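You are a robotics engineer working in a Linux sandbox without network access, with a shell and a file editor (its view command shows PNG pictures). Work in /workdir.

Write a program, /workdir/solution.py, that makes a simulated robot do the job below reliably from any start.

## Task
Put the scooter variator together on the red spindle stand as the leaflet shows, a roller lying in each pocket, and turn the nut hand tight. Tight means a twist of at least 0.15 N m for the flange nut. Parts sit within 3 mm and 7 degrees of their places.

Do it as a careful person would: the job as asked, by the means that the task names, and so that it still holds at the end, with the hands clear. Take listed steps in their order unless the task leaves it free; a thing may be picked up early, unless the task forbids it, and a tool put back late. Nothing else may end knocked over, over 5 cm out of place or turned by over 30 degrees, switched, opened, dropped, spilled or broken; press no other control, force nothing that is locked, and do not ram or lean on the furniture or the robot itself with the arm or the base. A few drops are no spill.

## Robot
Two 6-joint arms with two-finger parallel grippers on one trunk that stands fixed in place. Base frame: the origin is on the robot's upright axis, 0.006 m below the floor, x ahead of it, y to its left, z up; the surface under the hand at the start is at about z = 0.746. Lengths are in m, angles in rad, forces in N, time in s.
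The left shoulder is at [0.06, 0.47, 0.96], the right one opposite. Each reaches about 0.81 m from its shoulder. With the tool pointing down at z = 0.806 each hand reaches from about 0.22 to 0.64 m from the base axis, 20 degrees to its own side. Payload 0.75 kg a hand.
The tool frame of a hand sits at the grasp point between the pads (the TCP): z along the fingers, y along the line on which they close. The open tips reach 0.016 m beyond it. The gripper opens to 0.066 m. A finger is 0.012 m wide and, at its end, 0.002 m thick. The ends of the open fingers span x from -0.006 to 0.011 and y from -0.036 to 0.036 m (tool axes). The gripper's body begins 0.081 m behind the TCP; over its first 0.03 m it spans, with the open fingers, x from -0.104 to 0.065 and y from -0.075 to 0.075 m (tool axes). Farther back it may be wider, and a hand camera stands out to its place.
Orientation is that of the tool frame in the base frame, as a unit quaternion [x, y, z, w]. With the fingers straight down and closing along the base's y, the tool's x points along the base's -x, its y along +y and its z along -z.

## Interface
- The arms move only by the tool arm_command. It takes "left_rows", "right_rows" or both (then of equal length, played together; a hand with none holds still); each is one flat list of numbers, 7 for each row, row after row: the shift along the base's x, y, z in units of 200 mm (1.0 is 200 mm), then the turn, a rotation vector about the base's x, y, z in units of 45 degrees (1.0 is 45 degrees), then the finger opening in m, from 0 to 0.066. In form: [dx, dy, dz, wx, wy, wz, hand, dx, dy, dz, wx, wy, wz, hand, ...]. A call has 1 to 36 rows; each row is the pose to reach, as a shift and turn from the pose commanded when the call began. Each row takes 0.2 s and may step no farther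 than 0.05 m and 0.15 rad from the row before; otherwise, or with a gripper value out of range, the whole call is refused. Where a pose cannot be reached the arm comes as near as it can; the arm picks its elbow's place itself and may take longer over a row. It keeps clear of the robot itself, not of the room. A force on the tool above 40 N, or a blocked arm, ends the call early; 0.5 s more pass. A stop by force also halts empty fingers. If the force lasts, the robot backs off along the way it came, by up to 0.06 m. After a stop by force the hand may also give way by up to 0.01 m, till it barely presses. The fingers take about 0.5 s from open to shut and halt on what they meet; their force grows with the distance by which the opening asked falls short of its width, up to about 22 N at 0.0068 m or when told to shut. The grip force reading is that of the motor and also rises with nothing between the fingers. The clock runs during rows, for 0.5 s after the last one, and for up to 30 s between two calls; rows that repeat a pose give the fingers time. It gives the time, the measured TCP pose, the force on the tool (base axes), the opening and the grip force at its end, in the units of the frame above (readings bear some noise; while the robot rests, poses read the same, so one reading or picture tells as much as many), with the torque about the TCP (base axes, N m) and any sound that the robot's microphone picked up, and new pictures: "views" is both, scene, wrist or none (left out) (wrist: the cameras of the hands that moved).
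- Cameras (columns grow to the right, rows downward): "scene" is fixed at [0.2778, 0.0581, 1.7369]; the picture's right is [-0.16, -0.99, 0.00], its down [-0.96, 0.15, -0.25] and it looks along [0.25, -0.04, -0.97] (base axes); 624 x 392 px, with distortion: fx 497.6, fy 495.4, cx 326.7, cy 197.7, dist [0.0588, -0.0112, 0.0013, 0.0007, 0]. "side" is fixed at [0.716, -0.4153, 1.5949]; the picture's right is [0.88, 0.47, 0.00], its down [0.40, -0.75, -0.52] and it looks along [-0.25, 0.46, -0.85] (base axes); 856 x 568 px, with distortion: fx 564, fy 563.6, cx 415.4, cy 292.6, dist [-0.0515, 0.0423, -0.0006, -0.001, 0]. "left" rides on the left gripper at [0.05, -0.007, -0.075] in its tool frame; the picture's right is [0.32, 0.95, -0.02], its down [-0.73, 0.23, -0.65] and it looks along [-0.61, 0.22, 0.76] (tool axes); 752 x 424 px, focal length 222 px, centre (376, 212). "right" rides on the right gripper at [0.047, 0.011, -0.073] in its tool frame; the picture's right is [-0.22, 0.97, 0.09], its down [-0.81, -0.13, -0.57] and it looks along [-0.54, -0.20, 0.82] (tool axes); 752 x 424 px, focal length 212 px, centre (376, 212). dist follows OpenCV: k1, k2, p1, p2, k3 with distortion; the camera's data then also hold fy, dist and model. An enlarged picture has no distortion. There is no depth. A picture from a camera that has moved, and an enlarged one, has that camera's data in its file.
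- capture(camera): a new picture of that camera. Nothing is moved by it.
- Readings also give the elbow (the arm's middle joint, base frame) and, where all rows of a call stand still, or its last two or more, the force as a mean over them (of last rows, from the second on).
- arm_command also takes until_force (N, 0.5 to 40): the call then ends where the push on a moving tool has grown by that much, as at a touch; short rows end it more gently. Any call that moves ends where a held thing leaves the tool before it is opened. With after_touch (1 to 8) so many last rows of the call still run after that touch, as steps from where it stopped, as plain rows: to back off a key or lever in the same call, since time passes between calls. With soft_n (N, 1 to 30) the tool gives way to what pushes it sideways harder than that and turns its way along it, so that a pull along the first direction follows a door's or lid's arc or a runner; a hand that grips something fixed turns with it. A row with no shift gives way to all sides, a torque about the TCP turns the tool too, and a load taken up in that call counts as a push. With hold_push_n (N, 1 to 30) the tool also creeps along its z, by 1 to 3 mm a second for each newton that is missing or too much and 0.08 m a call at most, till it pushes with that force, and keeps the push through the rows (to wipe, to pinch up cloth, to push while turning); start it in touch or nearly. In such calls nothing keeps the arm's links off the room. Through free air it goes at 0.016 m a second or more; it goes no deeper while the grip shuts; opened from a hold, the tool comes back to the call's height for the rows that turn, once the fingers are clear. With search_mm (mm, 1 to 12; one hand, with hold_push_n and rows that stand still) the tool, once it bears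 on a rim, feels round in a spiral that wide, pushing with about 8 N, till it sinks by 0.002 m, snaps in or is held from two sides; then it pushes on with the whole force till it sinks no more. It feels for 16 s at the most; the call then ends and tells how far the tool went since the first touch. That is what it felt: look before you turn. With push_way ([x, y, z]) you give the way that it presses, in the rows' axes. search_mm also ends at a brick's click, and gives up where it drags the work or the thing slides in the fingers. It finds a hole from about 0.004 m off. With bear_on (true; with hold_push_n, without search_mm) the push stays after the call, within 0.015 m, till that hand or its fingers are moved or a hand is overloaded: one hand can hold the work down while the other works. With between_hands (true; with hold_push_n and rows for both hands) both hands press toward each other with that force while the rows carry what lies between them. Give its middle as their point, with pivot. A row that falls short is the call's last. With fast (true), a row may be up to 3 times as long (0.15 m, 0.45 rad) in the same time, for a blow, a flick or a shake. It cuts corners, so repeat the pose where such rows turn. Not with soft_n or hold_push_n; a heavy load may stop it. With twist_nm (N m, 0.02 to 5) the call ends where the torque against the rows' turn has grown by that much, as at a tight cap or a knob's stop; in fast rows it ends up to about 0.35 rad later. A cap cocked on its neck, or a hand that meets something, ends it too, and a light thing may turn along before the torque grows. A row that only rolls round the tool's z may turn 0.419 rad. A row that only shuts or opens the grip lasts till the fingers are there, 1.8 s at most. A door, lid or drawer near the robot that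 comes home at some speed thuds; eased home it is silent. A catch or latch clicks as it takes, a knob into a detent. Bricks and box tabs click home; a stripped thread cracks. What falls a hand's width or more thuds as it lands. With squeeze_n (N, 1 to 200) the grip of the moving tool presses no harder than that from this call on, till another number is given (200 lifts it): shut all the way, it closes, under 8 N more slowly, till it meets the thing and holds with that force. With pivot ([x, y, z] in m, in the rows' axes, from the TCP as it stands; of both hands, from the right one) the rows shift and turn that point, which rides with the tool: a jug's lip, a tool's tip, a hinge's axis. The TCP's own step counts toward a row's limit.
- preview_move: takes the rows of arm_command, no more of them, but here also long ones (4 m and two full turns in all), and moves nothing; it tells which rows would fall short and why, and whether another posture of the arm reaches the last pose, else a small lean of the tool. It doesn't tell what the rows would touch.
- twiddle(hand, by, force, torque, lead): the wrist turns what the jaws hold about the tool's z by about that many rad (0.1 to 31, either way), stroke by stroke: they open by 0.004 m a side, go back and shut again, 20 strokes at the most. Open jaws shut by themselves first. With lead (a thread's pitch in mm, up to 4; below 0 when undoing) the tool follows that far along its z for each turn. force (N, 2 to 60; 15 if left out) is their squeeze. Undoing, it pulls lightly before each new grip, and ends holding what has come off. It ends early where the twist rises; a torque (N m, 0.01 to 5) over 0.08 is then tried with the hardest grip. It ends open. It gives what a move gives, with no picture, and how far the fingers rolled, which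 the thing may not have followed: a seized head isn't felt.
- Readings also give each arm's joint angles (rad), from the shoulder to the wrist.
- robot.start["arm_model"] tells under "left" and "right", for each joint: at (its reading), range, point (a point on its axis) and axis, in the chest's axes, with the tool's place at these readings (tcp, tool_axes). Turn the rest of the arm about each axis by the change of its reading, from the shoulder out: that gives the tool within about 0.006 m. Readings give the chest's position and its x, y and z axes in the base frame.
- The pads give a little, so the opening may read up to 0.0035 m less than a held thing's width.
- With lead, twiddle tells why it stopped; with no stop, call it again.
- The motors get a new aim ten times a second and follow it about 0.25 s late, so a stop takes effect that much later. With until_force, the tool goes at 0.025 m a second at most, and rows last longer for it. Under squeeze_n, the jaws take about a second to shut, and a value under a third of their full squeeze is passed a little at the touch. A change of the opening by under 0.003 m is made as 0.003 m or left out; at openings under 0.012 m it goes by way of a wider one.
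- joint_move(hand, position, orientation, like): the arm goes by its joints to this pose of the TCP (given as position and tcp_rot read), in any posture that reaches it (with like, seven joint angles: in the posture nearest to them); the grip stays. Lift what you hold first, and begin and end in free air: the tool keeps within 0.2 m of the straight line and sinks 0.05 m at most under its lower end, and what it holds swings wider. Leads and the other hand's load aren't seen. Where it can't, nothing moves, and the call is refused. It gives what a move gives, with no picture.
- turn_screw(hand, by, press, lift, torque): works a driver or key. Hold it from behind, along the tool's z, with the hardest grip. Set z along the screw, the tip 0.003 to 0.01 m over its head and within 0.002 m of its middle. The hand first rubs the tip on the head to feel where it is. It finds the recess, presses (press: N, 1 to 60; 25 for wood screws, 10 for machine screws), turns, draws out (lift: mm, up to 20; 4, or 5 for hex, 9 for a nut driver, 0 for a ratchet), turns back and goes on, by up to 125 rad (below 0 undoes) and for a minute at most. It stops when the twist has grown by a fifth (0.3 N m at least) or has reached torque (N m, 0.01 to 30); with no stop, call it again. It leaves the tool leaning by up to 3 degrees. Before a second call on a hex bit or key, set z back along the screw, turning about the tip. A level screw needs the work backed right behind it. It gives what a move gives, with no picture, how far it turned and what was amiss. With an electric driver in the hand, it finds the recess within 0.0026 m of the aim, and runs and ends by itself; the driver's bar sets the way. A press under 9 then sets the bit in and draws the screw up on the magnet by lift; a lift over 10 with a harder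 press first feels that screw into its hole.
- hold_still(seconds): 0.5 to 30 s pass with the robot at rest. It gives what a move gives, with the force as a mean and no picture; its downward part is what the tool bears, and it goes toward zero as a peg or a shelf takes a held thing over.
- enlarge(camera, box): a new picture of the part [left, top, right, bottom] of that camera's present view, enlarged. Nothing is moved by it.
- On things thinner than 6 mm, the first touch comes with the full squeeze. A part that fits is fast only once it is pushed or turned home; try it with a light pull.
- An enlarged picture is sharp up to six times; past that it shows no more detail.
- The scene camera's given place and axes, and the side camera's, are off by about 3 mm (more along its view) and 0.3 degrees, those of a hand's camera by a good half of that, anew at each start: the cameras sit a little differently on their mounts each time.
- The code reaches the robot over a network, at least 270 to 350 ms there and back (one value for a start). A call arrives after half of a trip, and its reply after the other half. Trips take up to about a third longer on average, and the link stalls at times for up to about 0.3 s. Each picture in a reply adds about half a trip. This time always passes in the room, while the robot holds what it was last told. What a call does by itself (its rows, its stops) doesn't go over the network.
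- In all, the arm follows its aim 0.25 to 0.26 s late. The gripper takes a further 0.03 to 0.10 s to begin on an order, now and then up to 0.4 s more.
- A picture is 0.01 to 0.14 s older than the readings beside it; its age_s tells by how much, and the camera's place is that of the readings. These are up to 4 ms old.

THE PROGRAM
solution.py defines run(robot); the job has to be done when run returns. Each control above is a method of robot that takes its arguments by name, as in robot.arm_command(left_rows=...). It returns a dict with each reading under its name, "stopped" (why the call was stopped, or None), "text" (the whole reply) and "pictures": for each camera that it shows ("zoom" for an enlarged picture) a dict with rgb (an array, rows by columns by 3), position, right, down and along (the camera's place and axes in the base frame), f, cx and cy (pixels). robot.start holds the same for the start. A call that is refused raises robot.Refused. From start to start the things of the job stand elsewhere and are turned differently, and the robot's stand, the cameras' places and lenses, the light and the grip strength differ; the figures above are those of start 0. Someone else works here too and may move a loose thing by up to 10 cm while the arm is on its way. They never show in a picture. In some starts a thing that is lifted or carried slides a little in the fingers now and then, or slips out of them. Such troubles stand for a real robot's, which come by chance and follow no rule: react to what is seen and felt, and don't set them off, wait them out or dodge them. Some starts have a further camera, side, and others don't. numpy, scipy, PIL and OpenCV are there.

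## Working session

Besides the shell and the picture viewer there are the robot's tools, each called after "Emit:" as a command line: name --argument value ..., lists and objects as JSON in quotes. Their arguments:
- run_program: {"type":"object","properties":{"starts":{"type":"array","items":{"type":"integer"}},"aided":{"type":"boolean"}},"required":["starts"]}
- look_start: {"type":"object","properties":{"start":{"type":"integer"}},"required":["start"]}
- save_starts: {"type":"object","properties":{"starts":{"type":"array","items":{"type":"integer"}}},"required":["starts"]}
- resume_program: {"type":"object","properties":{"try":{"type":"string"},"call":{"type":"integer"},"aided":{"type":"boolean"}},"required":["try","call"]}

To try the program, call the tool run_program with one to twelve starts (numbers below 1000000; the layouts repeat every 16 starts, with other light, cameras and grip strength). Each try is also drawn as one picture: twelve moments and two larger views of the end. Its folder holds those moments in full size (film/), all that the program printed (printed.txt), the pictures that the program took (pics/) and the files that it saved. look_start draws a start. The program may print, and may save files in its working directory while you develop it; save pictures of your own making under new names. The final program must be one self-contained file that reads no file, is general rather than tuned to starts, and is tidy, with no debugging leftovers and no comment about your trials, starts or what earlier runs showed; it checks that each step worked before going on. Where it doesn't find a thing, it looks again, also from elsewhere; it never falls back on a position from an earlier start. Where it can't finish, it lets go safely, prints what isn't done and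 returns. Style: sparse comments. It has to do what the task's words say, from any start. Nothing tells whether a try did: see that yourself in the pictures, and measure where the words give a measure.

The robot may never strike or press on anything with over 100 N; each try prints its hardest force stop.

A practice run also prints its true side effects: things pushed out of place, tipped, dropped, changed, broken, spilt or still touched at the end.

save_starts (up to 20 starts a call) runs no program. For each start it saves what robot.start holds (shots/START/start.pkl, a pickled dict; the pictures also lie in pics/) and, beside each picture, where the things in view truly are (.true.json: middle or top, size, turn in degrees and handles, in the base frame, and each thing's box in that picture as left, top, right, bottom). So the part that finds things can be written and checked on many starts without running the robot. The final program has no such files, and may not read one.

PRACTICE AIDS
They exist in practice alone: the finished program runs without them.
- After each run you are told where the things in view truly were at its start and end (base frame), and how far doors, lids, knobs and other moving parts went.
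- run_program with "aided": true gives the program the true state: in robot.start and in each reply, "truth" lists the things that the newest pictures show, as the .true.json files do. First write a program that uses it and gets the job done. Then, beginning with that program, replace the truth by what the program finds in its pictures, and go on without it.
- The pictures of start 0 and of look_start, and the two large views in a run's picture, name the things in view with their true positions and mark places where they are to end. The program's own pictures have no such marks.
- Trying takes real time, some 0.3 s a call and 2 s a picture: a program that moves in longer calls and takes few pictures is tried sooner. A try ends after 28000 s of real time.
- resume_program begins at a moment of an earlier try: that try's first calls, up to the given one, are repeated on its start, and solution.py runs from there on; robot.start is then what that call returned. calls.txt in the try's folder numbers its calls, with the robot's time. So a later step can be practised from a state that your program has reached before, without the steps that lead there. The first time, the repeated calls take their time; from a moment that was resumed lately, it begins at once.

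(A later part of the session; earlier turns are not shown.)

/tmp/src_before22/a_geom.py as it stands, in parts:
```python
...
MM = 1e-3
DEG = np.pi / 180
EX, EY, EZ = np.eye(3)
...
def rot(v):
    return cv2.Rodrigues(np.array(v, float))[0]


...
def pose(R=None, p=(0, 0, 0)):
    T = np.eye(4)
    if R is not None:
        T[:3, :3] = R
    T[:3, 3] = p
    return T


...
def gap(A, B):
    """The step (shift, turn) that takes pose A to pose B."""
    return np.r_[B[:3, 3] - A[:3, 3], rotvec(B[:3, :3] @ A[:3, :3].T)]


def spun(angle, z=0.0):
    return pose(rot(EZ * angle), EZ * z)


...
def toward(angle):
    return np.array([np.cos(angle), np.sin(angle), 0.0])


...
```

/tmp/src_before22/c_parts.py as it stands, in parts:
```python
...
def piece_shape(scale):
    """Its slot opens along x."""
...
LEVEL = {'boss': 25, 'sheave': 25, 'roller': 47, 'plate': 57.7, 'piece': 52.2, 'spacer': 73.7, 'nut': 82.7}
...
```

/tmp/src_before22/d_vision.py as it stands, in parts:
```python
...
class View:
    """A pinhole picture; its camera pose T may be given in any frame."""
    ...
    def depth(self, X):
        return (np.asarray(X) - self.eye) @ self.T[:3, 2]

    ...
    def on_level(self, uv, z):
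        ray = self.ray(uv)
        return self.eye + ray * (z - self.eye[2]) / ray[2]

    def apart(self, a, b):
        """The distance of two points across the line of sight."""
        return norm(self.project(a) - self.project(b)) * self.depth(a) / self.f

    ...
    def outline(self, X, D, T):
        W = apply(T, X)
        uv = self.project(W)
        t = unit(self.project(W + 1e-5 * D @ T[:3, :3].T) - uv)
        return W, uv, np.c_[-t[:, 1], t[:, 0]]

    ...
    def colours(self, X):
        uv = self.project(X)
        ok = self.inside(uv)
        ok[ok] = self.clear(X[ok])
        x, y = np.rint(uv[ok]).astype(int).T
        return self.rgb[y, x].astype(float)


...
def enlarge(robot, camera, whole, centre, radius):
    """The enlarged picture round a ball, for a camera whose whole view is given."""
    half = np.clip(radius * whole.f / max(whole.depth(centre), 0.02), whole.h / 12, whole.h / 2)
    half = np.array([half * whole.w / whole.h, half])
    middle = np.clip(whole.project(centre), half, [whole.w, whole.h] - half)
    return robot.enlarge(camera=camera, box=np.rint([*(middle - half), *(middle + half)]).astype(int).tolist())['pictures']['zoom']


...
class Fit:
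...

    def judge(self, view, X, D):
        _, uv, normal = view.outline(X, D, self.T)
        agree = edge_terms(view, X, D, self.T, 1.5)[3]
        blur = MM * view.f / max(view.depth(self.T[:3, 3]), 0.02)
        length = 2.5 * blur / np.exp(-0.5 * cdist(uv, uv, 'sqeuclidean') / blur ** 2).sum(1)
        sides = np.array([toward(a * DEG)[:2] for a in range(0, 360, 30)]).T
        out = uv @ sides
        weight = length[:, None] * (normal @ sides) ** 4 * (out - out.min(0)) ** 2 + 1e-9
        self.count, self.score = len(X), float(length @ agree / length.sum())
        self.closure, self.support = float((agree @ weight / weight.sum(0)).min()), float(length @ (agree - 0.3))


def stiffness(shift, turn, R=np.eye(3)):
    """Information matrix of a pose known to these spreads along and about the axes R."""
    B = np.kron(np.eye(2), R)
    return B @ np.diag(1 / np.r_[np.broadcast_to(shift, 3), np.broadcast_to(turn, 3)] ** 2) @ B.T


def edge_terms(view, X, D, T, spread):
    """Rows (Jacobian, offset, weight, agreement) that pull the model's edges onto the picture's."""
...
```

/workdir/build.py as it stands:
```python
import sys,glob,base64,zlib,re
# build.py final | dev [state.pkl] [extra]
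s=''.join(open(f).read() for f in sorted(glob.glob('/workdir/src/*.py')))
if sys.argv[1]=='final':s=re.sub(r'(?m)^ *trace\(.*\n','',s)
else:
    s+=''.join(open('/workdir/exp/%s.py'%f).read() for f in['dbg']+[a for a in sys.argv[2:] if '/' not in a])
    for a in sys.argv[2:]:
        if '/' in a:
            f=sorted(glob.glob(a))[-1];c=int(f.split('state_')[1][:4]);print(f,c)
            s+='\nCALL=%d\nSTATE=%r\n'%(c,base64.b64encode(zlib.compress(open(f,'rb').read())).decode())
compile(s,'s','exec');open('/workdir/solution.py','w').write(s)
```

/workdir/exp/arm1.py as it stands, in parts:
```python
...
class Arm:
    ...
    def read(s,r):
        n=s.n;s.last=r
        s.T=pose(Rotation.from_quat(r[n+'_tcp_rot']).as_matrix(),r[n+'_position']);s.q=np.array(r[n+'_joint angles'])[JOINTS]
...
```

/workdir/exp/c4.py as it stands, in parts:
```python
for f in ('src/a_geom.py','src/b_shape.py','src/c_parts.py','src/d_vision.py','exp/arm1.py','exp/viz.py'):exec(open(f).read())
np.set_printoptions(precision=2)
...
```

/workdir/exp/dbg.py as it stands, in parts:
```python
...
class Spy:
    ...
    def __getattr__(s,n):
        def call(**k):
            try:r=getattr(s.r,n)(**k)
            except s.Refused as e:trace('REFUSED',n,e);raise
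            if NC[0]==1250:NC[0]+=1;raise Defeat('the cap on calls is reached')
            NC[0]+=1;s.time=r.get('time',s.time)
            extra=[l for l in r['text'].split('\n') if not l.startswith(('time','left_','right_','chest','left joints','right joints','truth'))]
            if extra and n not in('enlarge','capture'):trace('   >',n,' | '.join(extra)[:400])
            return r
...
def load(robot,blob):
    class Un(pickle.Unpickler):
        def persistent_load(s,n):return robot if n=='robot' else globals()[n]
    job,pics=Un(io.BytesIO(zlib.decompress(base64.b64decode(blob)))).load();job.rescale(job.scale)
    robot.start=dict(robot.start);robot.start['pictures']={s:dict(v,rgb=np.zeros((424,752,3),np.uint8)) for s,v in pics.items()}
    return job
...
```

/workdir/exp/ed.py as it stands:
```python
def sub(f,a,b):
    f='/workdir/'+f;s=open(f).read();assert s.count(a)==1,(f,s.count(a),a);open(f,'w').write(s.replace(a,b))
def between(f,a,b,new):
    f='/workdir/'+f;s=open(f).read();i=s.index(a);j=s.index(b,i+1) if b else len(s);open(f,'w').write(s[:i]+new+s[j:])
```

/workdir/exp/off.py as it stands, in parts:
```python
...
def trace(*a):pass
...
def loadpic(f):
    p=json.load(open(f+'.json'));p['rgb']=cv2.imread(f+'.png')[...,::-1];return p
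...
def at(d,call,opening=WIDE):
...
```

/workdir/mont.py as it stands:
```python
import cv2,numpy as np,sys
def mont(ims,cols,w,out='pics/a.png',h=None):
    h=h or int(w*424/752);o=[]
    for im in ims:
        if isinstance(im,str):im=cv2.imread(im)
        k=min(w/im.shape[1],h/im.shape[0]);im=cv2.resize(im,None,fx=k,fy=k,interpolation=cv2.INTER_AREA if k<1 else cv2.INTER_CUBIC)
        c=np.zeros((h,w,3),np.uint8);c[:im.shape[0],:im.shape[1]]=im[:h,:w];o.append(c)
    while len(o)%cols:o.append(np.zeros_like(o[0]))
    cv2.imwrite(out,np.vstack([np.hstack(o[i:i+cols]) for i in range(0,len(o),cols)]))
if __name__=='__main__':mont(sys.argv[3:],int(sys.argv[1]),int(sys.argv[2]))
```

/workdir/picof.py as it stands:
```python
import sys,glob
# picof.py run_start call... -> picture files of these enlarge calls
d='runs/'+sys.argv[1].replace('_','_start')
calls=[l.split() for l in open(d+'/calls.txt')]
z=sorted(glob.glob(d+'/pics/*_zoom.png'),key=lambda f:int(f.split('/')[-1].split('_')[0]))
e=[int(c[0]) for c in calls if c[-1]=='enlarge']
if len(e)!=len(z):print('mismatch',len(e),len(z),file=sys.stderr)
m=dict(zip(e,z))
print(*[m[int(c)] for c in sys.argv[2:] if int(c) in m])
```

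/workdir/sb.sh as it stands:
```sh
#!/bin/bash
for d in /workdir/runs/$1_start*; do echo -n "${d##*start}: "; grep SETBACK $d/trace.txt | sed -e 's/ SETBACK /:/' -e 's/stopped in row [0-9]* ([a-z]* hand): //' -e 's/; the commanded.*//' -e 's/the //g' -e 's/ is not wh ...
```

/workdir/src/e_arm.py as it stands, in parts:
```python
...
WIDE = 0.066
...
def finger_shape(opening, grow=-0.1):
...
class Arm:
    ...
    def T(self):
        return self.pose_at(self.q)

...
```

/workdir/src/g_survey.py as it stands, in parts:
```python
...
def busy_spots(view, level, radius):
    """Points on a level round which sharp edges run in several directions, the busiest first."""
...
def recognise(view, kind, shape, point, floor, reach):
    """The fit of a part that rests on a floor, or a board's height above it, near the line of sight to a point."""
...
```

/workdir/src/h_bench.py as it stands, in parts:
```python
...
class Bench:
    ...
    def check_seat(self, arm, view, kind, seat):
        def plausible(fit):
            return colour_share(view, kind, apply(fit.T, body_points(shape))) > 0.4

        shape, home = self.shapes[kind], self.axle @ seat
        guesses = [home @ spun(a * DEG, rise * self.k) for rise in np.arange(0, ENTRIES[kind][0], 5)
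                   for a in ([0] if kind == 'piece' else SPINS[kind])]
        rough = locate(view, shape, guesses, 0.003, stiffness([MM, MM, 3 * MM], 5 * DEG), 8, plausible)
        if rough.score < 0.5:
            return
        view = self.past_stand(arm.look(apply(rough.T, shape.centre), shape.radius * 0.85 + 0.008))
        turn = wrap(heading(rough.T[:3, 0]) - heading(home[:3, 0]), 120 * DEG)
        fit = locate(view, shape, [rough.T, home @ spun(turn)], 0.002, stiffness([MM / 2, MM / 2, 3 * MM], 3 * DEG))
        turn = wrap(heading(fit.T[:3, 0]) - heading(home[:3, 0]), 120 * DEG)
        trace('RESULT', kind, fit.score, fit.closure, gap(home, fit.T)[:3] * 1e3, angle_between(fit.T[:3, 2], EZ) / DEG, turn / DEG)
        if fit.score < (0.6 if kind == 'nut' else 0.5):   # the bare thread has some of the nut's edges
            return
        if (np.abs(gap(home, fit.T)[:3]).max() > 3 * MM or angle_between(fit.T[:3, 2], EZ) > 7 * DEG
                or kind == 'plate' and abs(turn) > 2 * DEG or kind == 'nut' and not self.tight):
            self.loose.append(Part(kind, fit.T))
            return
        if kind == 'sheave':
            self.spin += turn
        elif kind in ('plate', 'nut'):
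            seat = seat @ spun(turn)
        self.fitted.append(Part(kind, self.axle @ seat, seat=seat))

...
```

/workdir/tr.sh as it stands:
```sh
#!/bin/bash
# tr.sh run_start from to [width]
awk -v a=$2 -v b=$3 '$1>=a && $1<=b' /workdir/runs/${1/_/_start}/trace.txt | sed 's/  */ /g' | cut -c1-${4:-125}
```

```bash
cd /workdir && ./sb.sh 022; ./tr.sh 022_120 0 2000 100 | grep -E "seen|=====" | sed 's/ \[(.*\] / r /' | awk '{printf "%s; ", $0}' | sed -E 's/([0-9]\.[0-9]{2})[0-9]+/\1/g' | cut -c1-3800; echo; ./tr.sh 022_127 400 2000 100 | grep -E "seen|====="
```

```text
120: 558:piece unseated,597:piece unseated,634:piece unseated,671:piece unseated,707:piece unseated,726:piece gone,752:piece unseated,789:piece unseated,825:piece unseated,859:piece unseated,894:piece unseated,926:piece unseated,959:piece unseated,1067:piece gone,1092:piece unseated,
126: 307:roller gone,348:roller gone,
127: 
128: 622:spacer unseated,
129: 
130: 
131: 228:SLIP,
132: 136:boss gone,626:piece unseated,675:nut gone,
133: 
134: 261:fingers have lost their hold,
135: 
138: 182:SLIP,403:roller gone,439:roller gone,446:roller gone,453:roller gone,
58 seen sheave 1.44 [432.4 294.3 764.9] 0.14 [] False; 61 seen boss 1.51 [472.7 168.7 758.8] 0.20 [] False; 66 seen nut 1.86 [537.2 208.1 747.5] 0.12 [] True; 71 seen spacer 1.80 [539. 248.1 746.8] 0.14 [] True; 77 seen roller 1.28 [ 504.6 -124.7 749.8] 90.05 [] False; 82 seen plate 1.46 [598.8 349.9 749.9] 0.86 [] False; 119 seen roller 1.61 [ 423.7 -155.7 752.4] 90.34 [] True; 124 seen roller 1.56 [ 513.8 -167.2 751.8] 90.38 [] True; 129 seen roller 1.49 [ 435.6 -186.5 752. ] 89.63 [] True; 130 seen roller 1.31 [ 476.1 -111.9 750.2] 90.01 [] False; 135 seen roller 1.54 [ 426. -109. 752.9] 90.08 [] True; 145 seen piece 1.61 [ 464.9 -261.8 753.9]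 0.08 [] True; 150 seen piece 1.60 [ 518.4 -228.8 753.9] 0.02 [] True; 165 seen piece 0.96 [ 718.5 -273.4 752.1] 63.43 [] False; 174 ===== boss 1.51; 212 ===== sheave 1.44; 256 ===== roller 1.54; 295 ===== roller 1.61; 324 ===== roller 1.31; 353 ===== roller 1.49; 381 ===== roller 1.28; 414 ===== roller 1.56; 442 ===== plate 1.46; 486 ===== piece 1.61; 522 ===== piece 1.60; 570 seen piece 1.66 [297.8 -46.3 799.3] 0.00 r False; 571 seen piece 1.58 [297.8 -46.4 799.5] 0.00 r False; 571 ===== piece 1.66; 609 seen piece 1.64 [297.7 -45.4 799.1] 0.02 r False; 610 seen piece 1.56 [297.6 -45.4 799.5] 0.06 r False; 613 ===== piece 1.64; 646 seen piece 1.73 [297.6 -45.5 799.2] 0.00 r False; 648 ===== piece 1.73; 683 seen piece 1.64 [299. -45.9 799.8] 0.08 r False; 684 ===== piece 1.64; 719 seen piece 1.68 [299.1 -45.7 798.9] 0.01 r False; 720 seen piece 1.7 [299.1 -45.7 798.6] 0.00 r False; 721 seen piece 1.67 [299.1 -45.7 799.1] 0.02 r False; 724 ===== piece 0.96; 733 ===== piece 1.2; 764 seen piece 1.57 [298.5 -45.7 799.5] 0.03 r False; 765 seen piece 1.59 [298.5 -45.7 799.3] 0.04 r False; 766 seen piece 1.67 [298.6 -45.7 798.9] 0.03 r False; 768 ===== piece 1.67; 801 seen piece 1.67 [299.3 -45.9 799. ] 0.01 r False; 802 seen piece 1.58 [299.2 -45.9 799.4] 0.02 r False; 805 ===== piece 1.67; 837 seen piece 1.69 [298.8 -45.7 798.5] 0.04 r False; 838 seen piece 1.63 [298.7 -45.7 798.8] 0.03 r False; 839 seen piece 1.58 [298.7 -45.7 799.1] 0.03 r False; 841 ===== piece 1.69; 871 seen piece 1.63 [298.9 -46.3 799.1] 0.05 r False; 872 seen piece 1.57 [298.8 -46.3 799.5] 0.05 r False; 873 ===== piece 1.63; 906 seen piece 1.64 [299.3 -46.2 799.1] 0.04 r False; 907 ===== piece 1.64; 938 seen piece 1.61 [300.5 -46. 799.1] 0.05 r False; 939 seen piece 1.65 [300.5 -46. 799.1] 0.06 r False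; 941 ===== piece 1.65; 971 seen piece 1.66 [300.7 -46.5 799.2] 0.01 r False; 972 seen piece 1.59 [300.6 -46.5 799.8] 0.03 r False; 973 seen piece 1.69 [300.7 -46.5 799.2] 0.01 r False; 979 seen piece 1.73 [300.6 -46.6 799.4] 0.01 r False; 980 seen piece 1.62 [300.6 -46.6 799.9] 0.03 r False; 981 seen piece 1.68 [300.6 -46.6 799.3] 0.01 r False; 1065 seen piece 0.96 [ 713.8 -273.2 754.8] 27.02 [] False; 1065 ===== piece 0.96; 1074 ===== piece 1.2; 1104 seen piece 1.65 [301.4 -46.6 800. ] 0.03 r False; 1105 seen piece 1.67 [301.4 -46.5 799.7] 0.02 r False; 1110 seen piece 1.70 [301.4 -46.5 799.6] 0.02 r False; 1111 seen piece 1.54 [301.4 -46.6 800.1] 0.05 r False; 1129 seen piece 1.38 [ 413.7 -238.8 753.9] 0.13 [] True; 1129 ===== piece 1.38; 1174 ===== spacer 1.80; 1218 ===== nut 1.86; 

424 ===== roller 1.415
508 ===== plate 1.457
544 ===== piece 1.391
604 ===== piece 1.562
702 seen piece 0.9767 [ 668.6 -154.3 742.4] 90.13 [('piece', 1.2), ('piece', 1.2)] False
717 seen piece 1.789 [309.4 -34.4 793.6] 0.04014 [('piece', 1.2)] False
718 seen piece 1.421 [360. 8.6 792.9] 0.07163 [('piece', 1.2)] False
719 seen piece 1.464 [360.3 8.8 792. ] 0.07717 [('piece', 1.2)] False
778 seen piece 1.008 [ 668.1 -153.8 743.9] 90.08 [] False
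778 ===== piece 1.008
862 ===== spacer 1.641
908 ===== nut 1.519
```

```bash
cd /workdir && ./tr.sh 022_120 556 562 110; ./tr.sh 022_127 0 180 120 | grep "seen piece"; python3 mont.py 3 500 $(ls runs/022_start120/o055[6-8]_* | head -5) $(python3 picof.py 022_120 140)
```

```text
556 locate group 0.73 0.67 912 [314.3 -9.3 735.1] d [ 0.6 -0. 0.1] [-0.1 -0.1 0.4]
556 locate piece 0.58 0.30 158 [352. -7. 798.9] d [-2.2 -1.4 2.2] [ 4.3 -11.9 1.4]
557 locate piece 0.65 0.16 142 [353.3 -5.8 787.1] d [-0.8 -0.2 0.3] [ 0.1 -0.8 -0.8]
557 RESULT piece 0.6469 0.1643 [-0.8 -0.2 0.3] 0.8511 0.2365
557 locate piece 0.00 0.00 0 [291.2 23.4 786.8] d [ 0. 0. -9.9] [0. 0. 0.]
557 locate piece 0.77 0.74 116 [297.5 -46.2 791.2] d [-0. -0.4 -5.6] [-0.4 -1.6 0.4]
558 locate piece 0.73 0.64 116 [297.8 -46.2 790. ] d [ 0.3 -0.5 3.2] [-0.7 -2.2 -0.1]
558 RESULT piece 0.7286 0.6443 [ 0.3 -0.5 3.2] 2.35 0.2903
558 SETBACK the piece does not sit in its place
89 seen piece 1.148 [ 578.5 -135.3 750.4] 0.103 [] False
126 seen piece 1.391 [ 480.2 -149.4 751.3] 0.1693 [] False
129 seen piece 1.562 [ 581.7 -128.9 750.3] 0.2525 [('piece', 1.15)] False
```

View /workdir/pics/a.png

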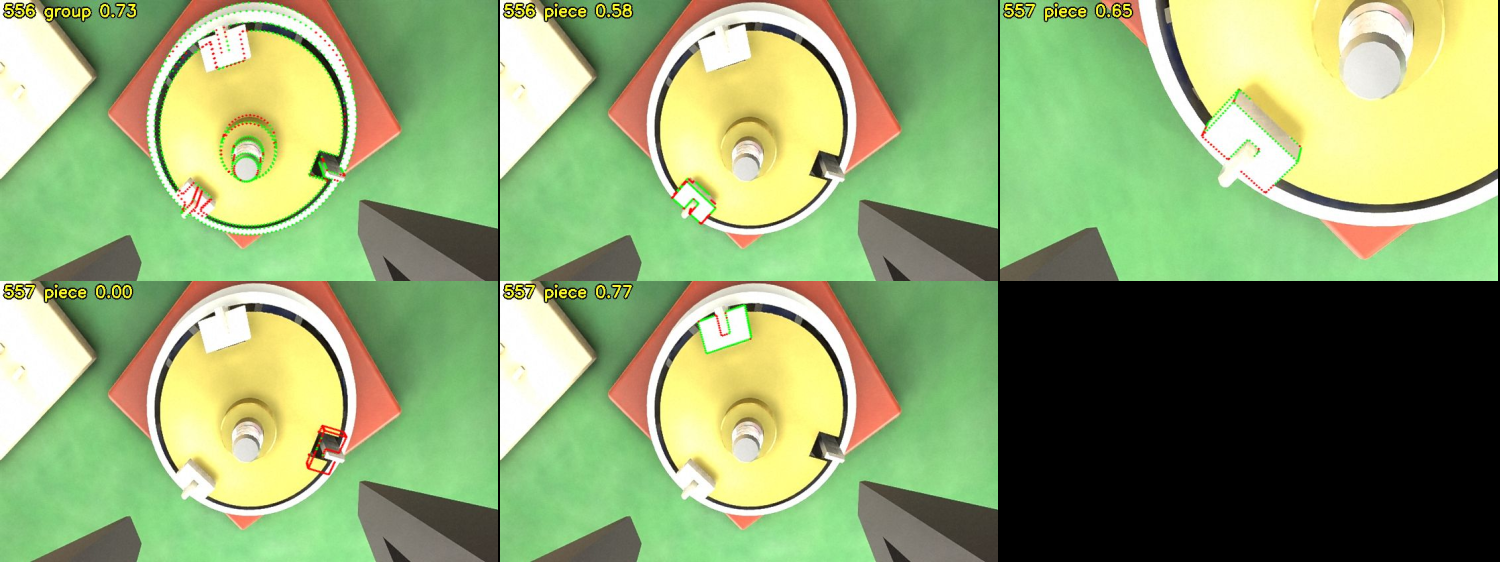

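```bash
cd /workdir && python3 - <<'E'
import glob,re,collections,numpy as np
Z=collections.defaultdict(list)
for f in glob.glob('/workdir/runs/0*_start*/trace.txt'):
    if int(f[14:17])<12 or '022_start120' in f:continue
    for c,k,p,t in re.findall(r'(?m)^(\d+) RESULT (\w+) \S+ \S+ \[(.*?)\] (\S+)',open(f).read()):
        p=np.array(p.split(),float);Z[k].append(p[2])
        if abs(p).max()>2.5:print(f[15:-10],c,k,p,t)
for k in Z:print(k,len(Z[k]),np.percentile(Z[k],[2,50,90,98]).round(1))
E
./tr.sh 022_138 395 470 110 | grep "seen\|recognise\|SETB\|stray\|=====\|locate roller" | head -22; ./tr.sh 022_126 300 365 110 | grep "seen\|recognise\|SETB\|stray\|====="; python3 mont.py 4 376 $(python3 picof.py 022_127 702 778) $(python3 picof.py 022_138 403 439 446 453) $(python3 picof.py 022_126 307 348)
```

```text
22_start132 624 piece [-1.3 -3.3  0.9] 0.1981
22_start132 625 piece [2.7 0.5 1.3] 0.533
22_start131 608 piece [ 0.1 -0.6  3. ] 2.046
22_start131 643 piece [ 0.1 -0.4  2.8] 1.467
22_start131 681 piece [ 0.3 -0.2  2.8] 2.127
21_start2 778 nut [-0.1 -0.   7.9] 0.07219
19_start119 834 piece [ 2.9 -0.9  1.3] 1.325
19_start119 835 piece [-1.2  2.8  1.6] 0.8072
19_start119 836 piece [-3.  -2.1  1.4] 0.4637
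21_start118 832 nut [-0.1 -0.1  5.3] 0.02665
boss 36 [-0.3  0.3  0.8  1.2]
sheave 36 [-0.2  0.1  0.3  0.7]
plate 31 [-0.4  0.   0.2  0.5]
piece 224 [0.3 1.  1.7 2.1]
spacer 33 [-0.5 -0.1  1.8  2.4]
nut 28 [-0.9 -0.5 -0.2  6.5]
397 ===== roller 1.519
400 recognise roller 0.70 0.54 235 [ 553.5 -145.7 756.8] 89.51
400 locate roller 0.70 0.53 234 [ 553.5 -145.7 756.8] d [ 0.2 -0. 0.1] [-0.1 -0.3 0.1]
403 locate roller 0.24 0.00 210 [ 563.4 -140.3 748.3] d [ 9.9 5.4 -8.5] [ 3.4 -3. 3.5]
403 SETBACK the roller is not where it was
411 ===== roller 1.566
414 recognise roller 0.75 0.56 229 [ 533.2 -219.8 756.4] 90.4
414 locate roller 0.75 0.57 226 [ 533.3 -219.7 756.3] d [-0.1 -0. 0.1] [ 0. -0.3 0. ]
417 locate roller 0.92 0.83 205 [ 531.5 -219.7 757.2] d [-1.7 0. 0.8] [-0.2 0.4 -0. ]
422 locate roller 0.97 0.94 92 [ 532.3 -222.7 778.9] d [ 1. -0. 0.2] [ 0.4 0. -0.1]
428 locate roller 0.85 0.55 90 [279. 0.1 809. ] d [ 0. -0. -0.9] [ -6.6 -10.7 0.1]
437 ===== roller 1.168
439 recognise roller 0.00 0.00 0
439 locate roller 0.15 0.00 223 [ 509.4 -126.4 761.2] d [4.1 5.1 4.8] [ 0. 0. -12.6]
439 SETBACK the roller is not where it was
444 ===== roller 1.107
446 recognise roller 0.00 0.00 0
446 locate roller 0.14 0.00 248 [ 569.3 -133.2 760.3] d [5.1 1.8 4.5] [-0. -0. 8.3]
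446 SETBACK the roller is not where it was
451 ===== roller 1.107
453 recognise roller 0.00 0.00 0
453 locate roller 0.25 0.01 218 [ 555.6 -208.8 761.1] d [11.1 -2.8 2. ] [-0. -0. -8.5]
301 ===== roller 1.508
304 recognise roller 0.73 0.58 229 [ 469.7 -160.3 754.9] 90.34
307 SETBACK the roller is not where it was
316 seen roller 1.582 [357.7 -62.6 747. ] 90.06 [] False
316 ===== roller 1.582
319 recognise roller 0.85 0.72 213 [356.9 -63. 745.6] 89.98
345 ===== roller 1.237
348 recognise roller 0.00 0.00 0
348 SETBACK the roller is not where it was
356 seen roller 1.531 [ 552.1 -119.8 753.5] 90.01 [] False
356 ===== roller 1.526
359 recognise roller 0.72 0.59 227 [ 519.1 -163.9 755.2] 89.7
```

View /workdir/pics/a.png

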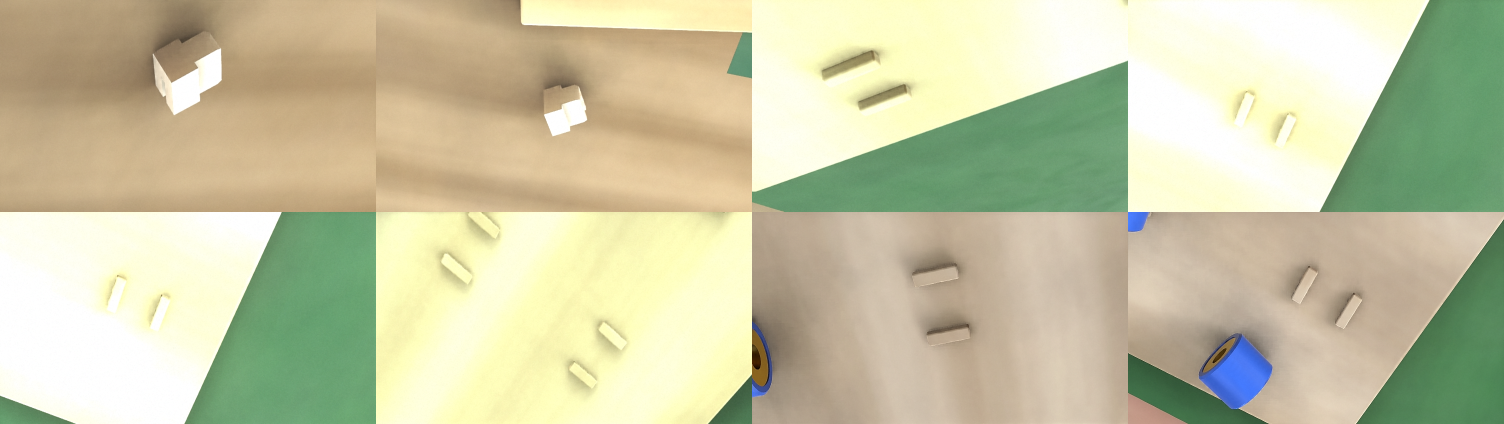

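```bash
cd /workdir && ./tr.sh 022_128 617 630 120 | grep -v cheapest | head -9; python3 mont.py 2 500 runs/022_start128/o0621_* runs/022_start128/o0622_*
```

```text
621 locate group 0.79 0.79 1194 [309.4 -2.3 744.5] d [-0.8 -0.9 0.1] [-0.1 -0.1 -0.1]
621 locate spacer 0.75 0.64 220 [309.7 -2.4 816.4] d [ 0.3 -0. -8.2] [ 6.6 2.1 -0. ]
622 locate spacer 0.85 0.72 222 [309.3 -1.9 817.4] d [-0.1 0.4 2.4] [8.3 3.2 0.4]
622 RESULT spacer 0.8487 0.7162 [-0.1 0.4 2.4] 8.889 -0.07967
622 SETBACK the spacer does not sit in its place
627 locate group 0.78 0.77 1188 [309.5 -2.4 744.1] d [ 0.1 -0. -0.4] [-0.1 0. 0.1]
627 locate spacer 0.74 0.62 221 [309.6 -2.1 816.8] d [ 0.1 0.2 -7.4] [7.6 2. 0.2]
628 locate spacer 0.86 0.73 221 [309.4 -2. 817.1] d [-0.1 0.4 2.5] [8.3 3.1 0.5]
628 RESULT spacer 0.8629 0.7328 [-0.1 0.4 2.5] 8.881 0.1828
```

View /workdir/pics/a.png

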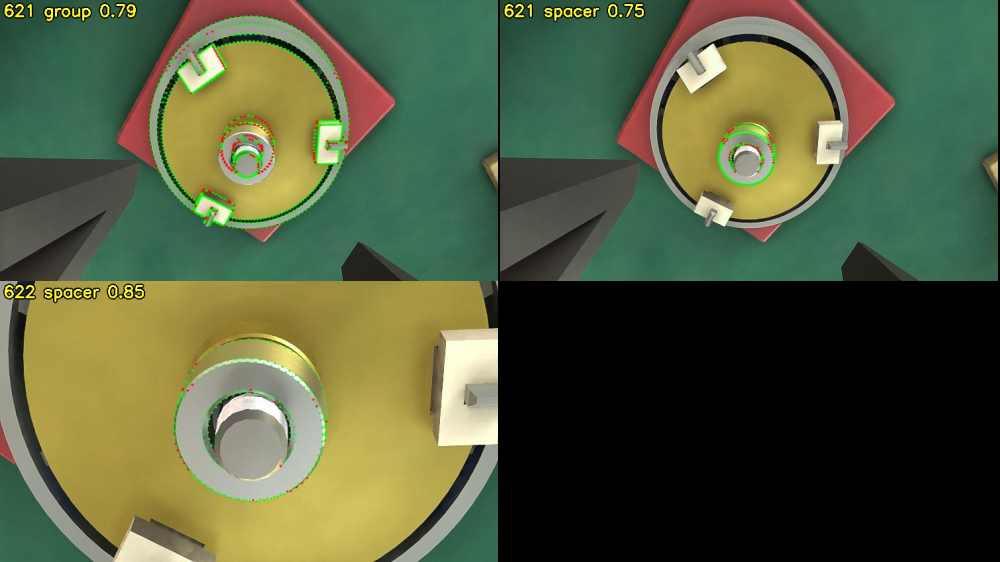

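```bash
cd /workdir && export OMP_NUM_THREADS=1 OPENBLAS_NUM_THREADS=1 && python3 - <<'E'
exec(open('exp/ed.py').read())
sub('src/d_vision.py',"* self.depth(a) / self.f","* max(self.depth(a), self.depth(b)) / self.f")
sub('src/h_bench.py','''        if (np.abs(gap(home, fit.T)[:3]).max() > 3 * MM or''','''        leeway = (5 if kind == 'piece' else 3) * MM   # a piece is either down in its notch or stands 8 mm higher
        if (np.abs(gap(home, fit.T)[:3]).max() > leeway or''')
E
cat > /tmp/t1.py <<'E'
exec(open('exp/off.py').read())
d='runs/022_start120'
calls=[int(l.split()[0]) for l in open(d+'/calls.txt') if l.split()[-1]=='enlarge']
for c in calls:
    if not (60<=c<=170 or 975<=c<=1140):continue
    job,arm,v=at(d,c)
    P=v.on_level((v.w/2,v.h/2),job.table+.018)
    if v.depth(P)>.2 or apart(P,job.stand[:3,3])<.09:continue
    f=recognise(v,'piece',job.shapes['piece'],P,job.table,0.014)
    print(c,np.round(P[:2]*1e3),'%.2f %.2f'%(f.score,f.closure),end='; ')
E
python3 /tmp/t1.py; echo; ./tr.sh 022_120 1129 1142 80 | grep "piece 0"
```

```text
64 [539. 208.] 0.00 0.00; 69 [540. 247.] 0.15 0.02; 110 [ 414. -240.] 0.54 0.13; 117 [ 424. -156.] 0.00 0.00; 122 [ 515. -168.] 0.00 0.00; 127 [ 435. -188.] 0.00 0.00; 133 [ 426. -109.] 0.35 0.04; 138 [ 415. -238.] 0.54 0.13; 143 [ 465. -261.] 0.80 0.57; 148 [ 519. -229.] 0.74 0.61; 998 [ 414. -239.] 0.58 0.13; 1020 [ 414. -243.] 0.64 0.15; 1044 [ 413. -239.] 0.65 0.17; 1127 [ 415. -238.] 0.74 0.39; 1135 [ 413. -239.] 0.74 0.60; 
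1132 recognise piece 0.67 0.54 148 [ 413.3 -238.8 746. ] 0.08689
1132 locate piece 0.69 0.54 143 [ 413.8 -238.6 746. ] d [0.5 0.3 0. ] [ 0.4 -1.8
1132 cheapest piece 0.1161
1132 grasp piece 0.05729 [0.6 0.6 1.8 0. 0.8 0.2] True 0
1135 locate piece 0.74 0.60 206 [ 413.5 -238.8 745.2] d [ 0.2 -0.1 -0.8] [ 0.1 -
1135 cheapest piece 0.1192
1135 grasp piece 0.01132 [0.6 0.6 1.8 0. 0.8 0.2] True 0
1141 locate piece 0.71 0.54 149 [ 414.3 -238.5 768.4] d [-0.1 0. -0.5] [0.2 0.7 
```

```bash
cd /workdir && python3 mont.py 3 440 $(python3 picof.py 022_120 110 998 1044 1127 1132 1135); python3 - <<'E'
exec(open('/workdir/exp/off.py').read())
d='runs/022_start120'
for c in (110,138,998,1020,1044,1127,1132,1135):
    job,arm,v=at(d,c);P=np.array([.4135,-.2388,.746])
    print(c,'%.0f'%v.f,np.round(arm.T[:3,3]*1e3),v.colours(P+.013*np.array([toward(a) for a in np.arange(8)*np.pi/4]))[:,2].astype(int),v.rgb.mean((0,1)).round())
E
```

```text
110 1252 [ 418. -236.  851.] [252 255 242 189 188 208 239 241] [253. 248. 233.]
138 1242 [ 417. -237.  857.] [255 255 243 186 189 211 240 244] [252. 247. 231.]
998 1242 [ 417. -238.  856.] [254 255 236 190 186 202 236 242] [253. 248. 235.]
1020 1242 [ 418. -242.  853.] [254 255 226 184 175 193 222 230] [252. 244. 225.]
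1044 1242 [ 416. -237.  852.] [251 255 220 177 170 188 219 228] [251. 246. 224.]
1127 1252 [ 416. -237.  858.] [252 252 218 174 173 182 214 224] [251. 246. 223.]
1132 1203 [336. -58. 837.] [] [253. 248. 232.]
1135 1242 [ 417. -239.  807.] [255 255 215 172 169 185 210 255] [250. 247. 220.]
```

View /workdir/pics/a.png

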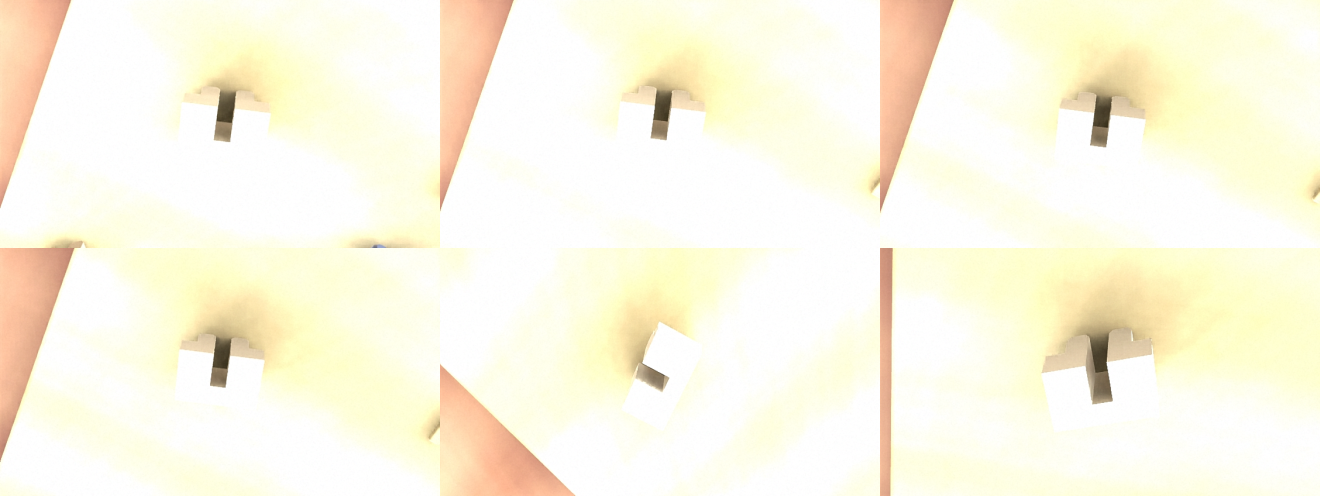

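```bash
cd /workdir && export OMP_NUM_THREADS=1 OPENBLAS_NUM_THREADS=1 && python3 - <<'E'
exec(open('exp/ed.py').read())
between('src/d_vision.py','    def judge(','\n\ndef stiffness','''    def judge(self, view, X, D):
        """From close by, an edge that is missing where the picture is blank white counts for little."""
        _, uv, normal = view.outline(X, D, self.T)
        agree, depth = edge_terms(view, X, D, self.T, 1.5)[3], max(view.depth(self.T[:3, 3]), 0.02)
        blur = MM * view.f / depth
        length = 2.5 * blur / np.exp(-0.5 * cdist(uv, uv, 'sqeuclidean') / blur ** 2).sum(1)
        blank = cv2.remap(view.rgb, np.float32(uv)[:, None], None, cv2.INTER_LINEAR)[:, 0].min(1) > 240
        heed = length * np.where(blank & (agree < 0.2) & (depth < 0.22), 0.2, 1)
        sides = np.array([toward(a * DEG)[:2] for a in range(0, 360, 30)]).T
        out = uv @ sides
        weight = heed[:, None] * (normal @ sides) ** 4 * (out - out.min(0)) ** 2 + 1e-9
        self.count, self.score = len(X), float(heed @ agree / heed.sum())
        self.closure, self.support = float((agree @ weight / weight.sum(0)).min()), float(length @ (agree - 0.3))
''')
E
python3 /tmp/t1.py; echo; cat > /tmp/t2.py <<'E'
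exec(open('exp/off.py').read())
# close-ups with the board blown out: true pieces, and every other busy spot as a false piece
T=[];F=[]
for n,c,k,q,f,C,tool,ce,table,scale in pickle.load(open('/tmp/reg.pkl','rb'))[int(sys.argv[1])::2]:
    if k not in('piece','roller'):continue
    v=View(loadpic(f[:-4]),C);v.blockers=[(finger_shape(WIDE,.7),tool)];sh=piece_shape(scale)
    g=np.median(v.colours(ce+.02*np.array([toward(a) for a in np.arange(12)*.52]))[:,2])
    if 240/g>2:continue
    v.rgb=np.clip(v.rgb*(240/g),0,255).astype(np.uint8)
    if k=='piece':T.append(recognise(v,k,sh,ce,table,.014).quality)
    else:F+=[(round(recognise(v,'piece',sh,s,table,.014).quality,2),n,c) for s in busy_spots(v,table+.018,.012)[:4]]
print(np.sort(T),len(F),sorted(F)[-7:])
E
(python3 /tmp/t2.py 0 & python3 /tmp/t2.py 1; wait)
```

```text
64 [539. 208.] 0.00 0.00; 69 [540. 247.] 0.15 0.02; 110 [ 414. -240.] 0.73 0.42; 117 [ 424. -156.] 0.00 0.00; 122 [ 515. -168.] 0.00 0.00; 127 [ 435. -188.] 0.00 0.00; 133 [ 426. -109.] 0.39 0.08; 138 [ 415. -238.] 0.73 0.42; 143 [ 465. -261.] 0.85 0.72; 148 [ 519. -229.] 0.74 0.61; 998 [ 414. -239.] 0.78 0.42; 1020 [ 414. -243.] 0.81 0.43; 1044 [ 413. -239.] 0.79 0.45; 1127 [ 415. -238.] 0.79 0.54; 1135 [ 413. -239.] 0.75 0.62; 
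[1.01 1.16 1.21 1.27 1.51 1.6  1.61 1.64 1.72] 87 [(0.69, '15', 438), (0.71, '112', 438), (0.79, '117', 480), (0.96, '116', 304), (1.04, '117', 480), (1.47, '2', 349), (1.61, '15', 343)]
[0.55 0.6  1.3  1.33 1.45 1.52 1.53 1.65 1.83] 87 [(0.72, '113', 306), (0.74, '116', 279), (0.74, '2', 322), (0.78, '117', 308), (0.82, '112', 414), (1.21, '112', 414), (1.77, '113', 399)]
```

```bash
cd /workdir && python3 mont.py 3 300 $(python3 picof.py 019_116 304) $(python3 picof.py 019_117 480) $(python3 picof.py 019_112 414) $(python3 picof.py 019_2 349) $(python3 picof.py 019_15 343) $(python3 picof.py 019_113 399); sed -i 's/NC\[0\]==1250/NC[0]==2000/' exp/dbg.py; python3 build.py final && python3 exp/lint.py; awk 'length>130' solution.py | cut -c1-170; python3 build.py dev
```

```text
undefined set()
attrs set()
unused {'run', '_'}
    return robot.enlarge(camera=camera, box=np.rint([*(middle - half), *(middle + half)]).astype(int).tolist())['pictures']['zoom']
        return spun(angle * DEG, LEVEL['roller'] * self.k) @ pose(rot(EZ * flip * DEG) @ rot(-EY * 90 * DEG), EX * radius * self.k)
```

View /workdir/pics/a.png

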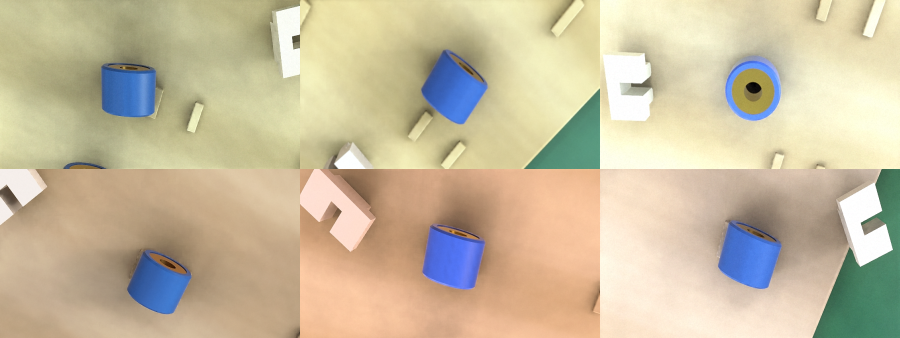

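```bash
cd /workdir && python3 - <<'E'
exec(open('exp/ed.py').read())
sub('src/d_vision.py',"""    return robot.enlarge(camera=camera, box=np.rint([*(middle - half), *(middle + half)]).astype(int).tolist())['pictures']['zoom']""","""    box = np.rint([*(middle - half), *(middle + half)]).astype(int).tolist()
    return robot.enlarge(camera=camera, box=box)['pictures']['zoom']""")
sub('src/h_bench.py',"""        return spun(angle * DEG, LEVEL['roller'] * self.k) @ pose(rot(EZ * flip * DEG) @ rot(-EY * 90 * DEG), EX * radius * self.k)""","""        lying = rot(EZ * flip * DEG) @ rot(-EY * 90 * DEG)
        return spun(angle * DEG, LEVEL['roller'] * self.k) @ pose(lying, EX * radius * self.k)""")
E
python3 build.py final && python3 exp/lint.py; python3 build.py dev; cp -r src /tmp/src_before23
```

```text
undefined set()
attrs set()
unused {'_', 'run'}
```

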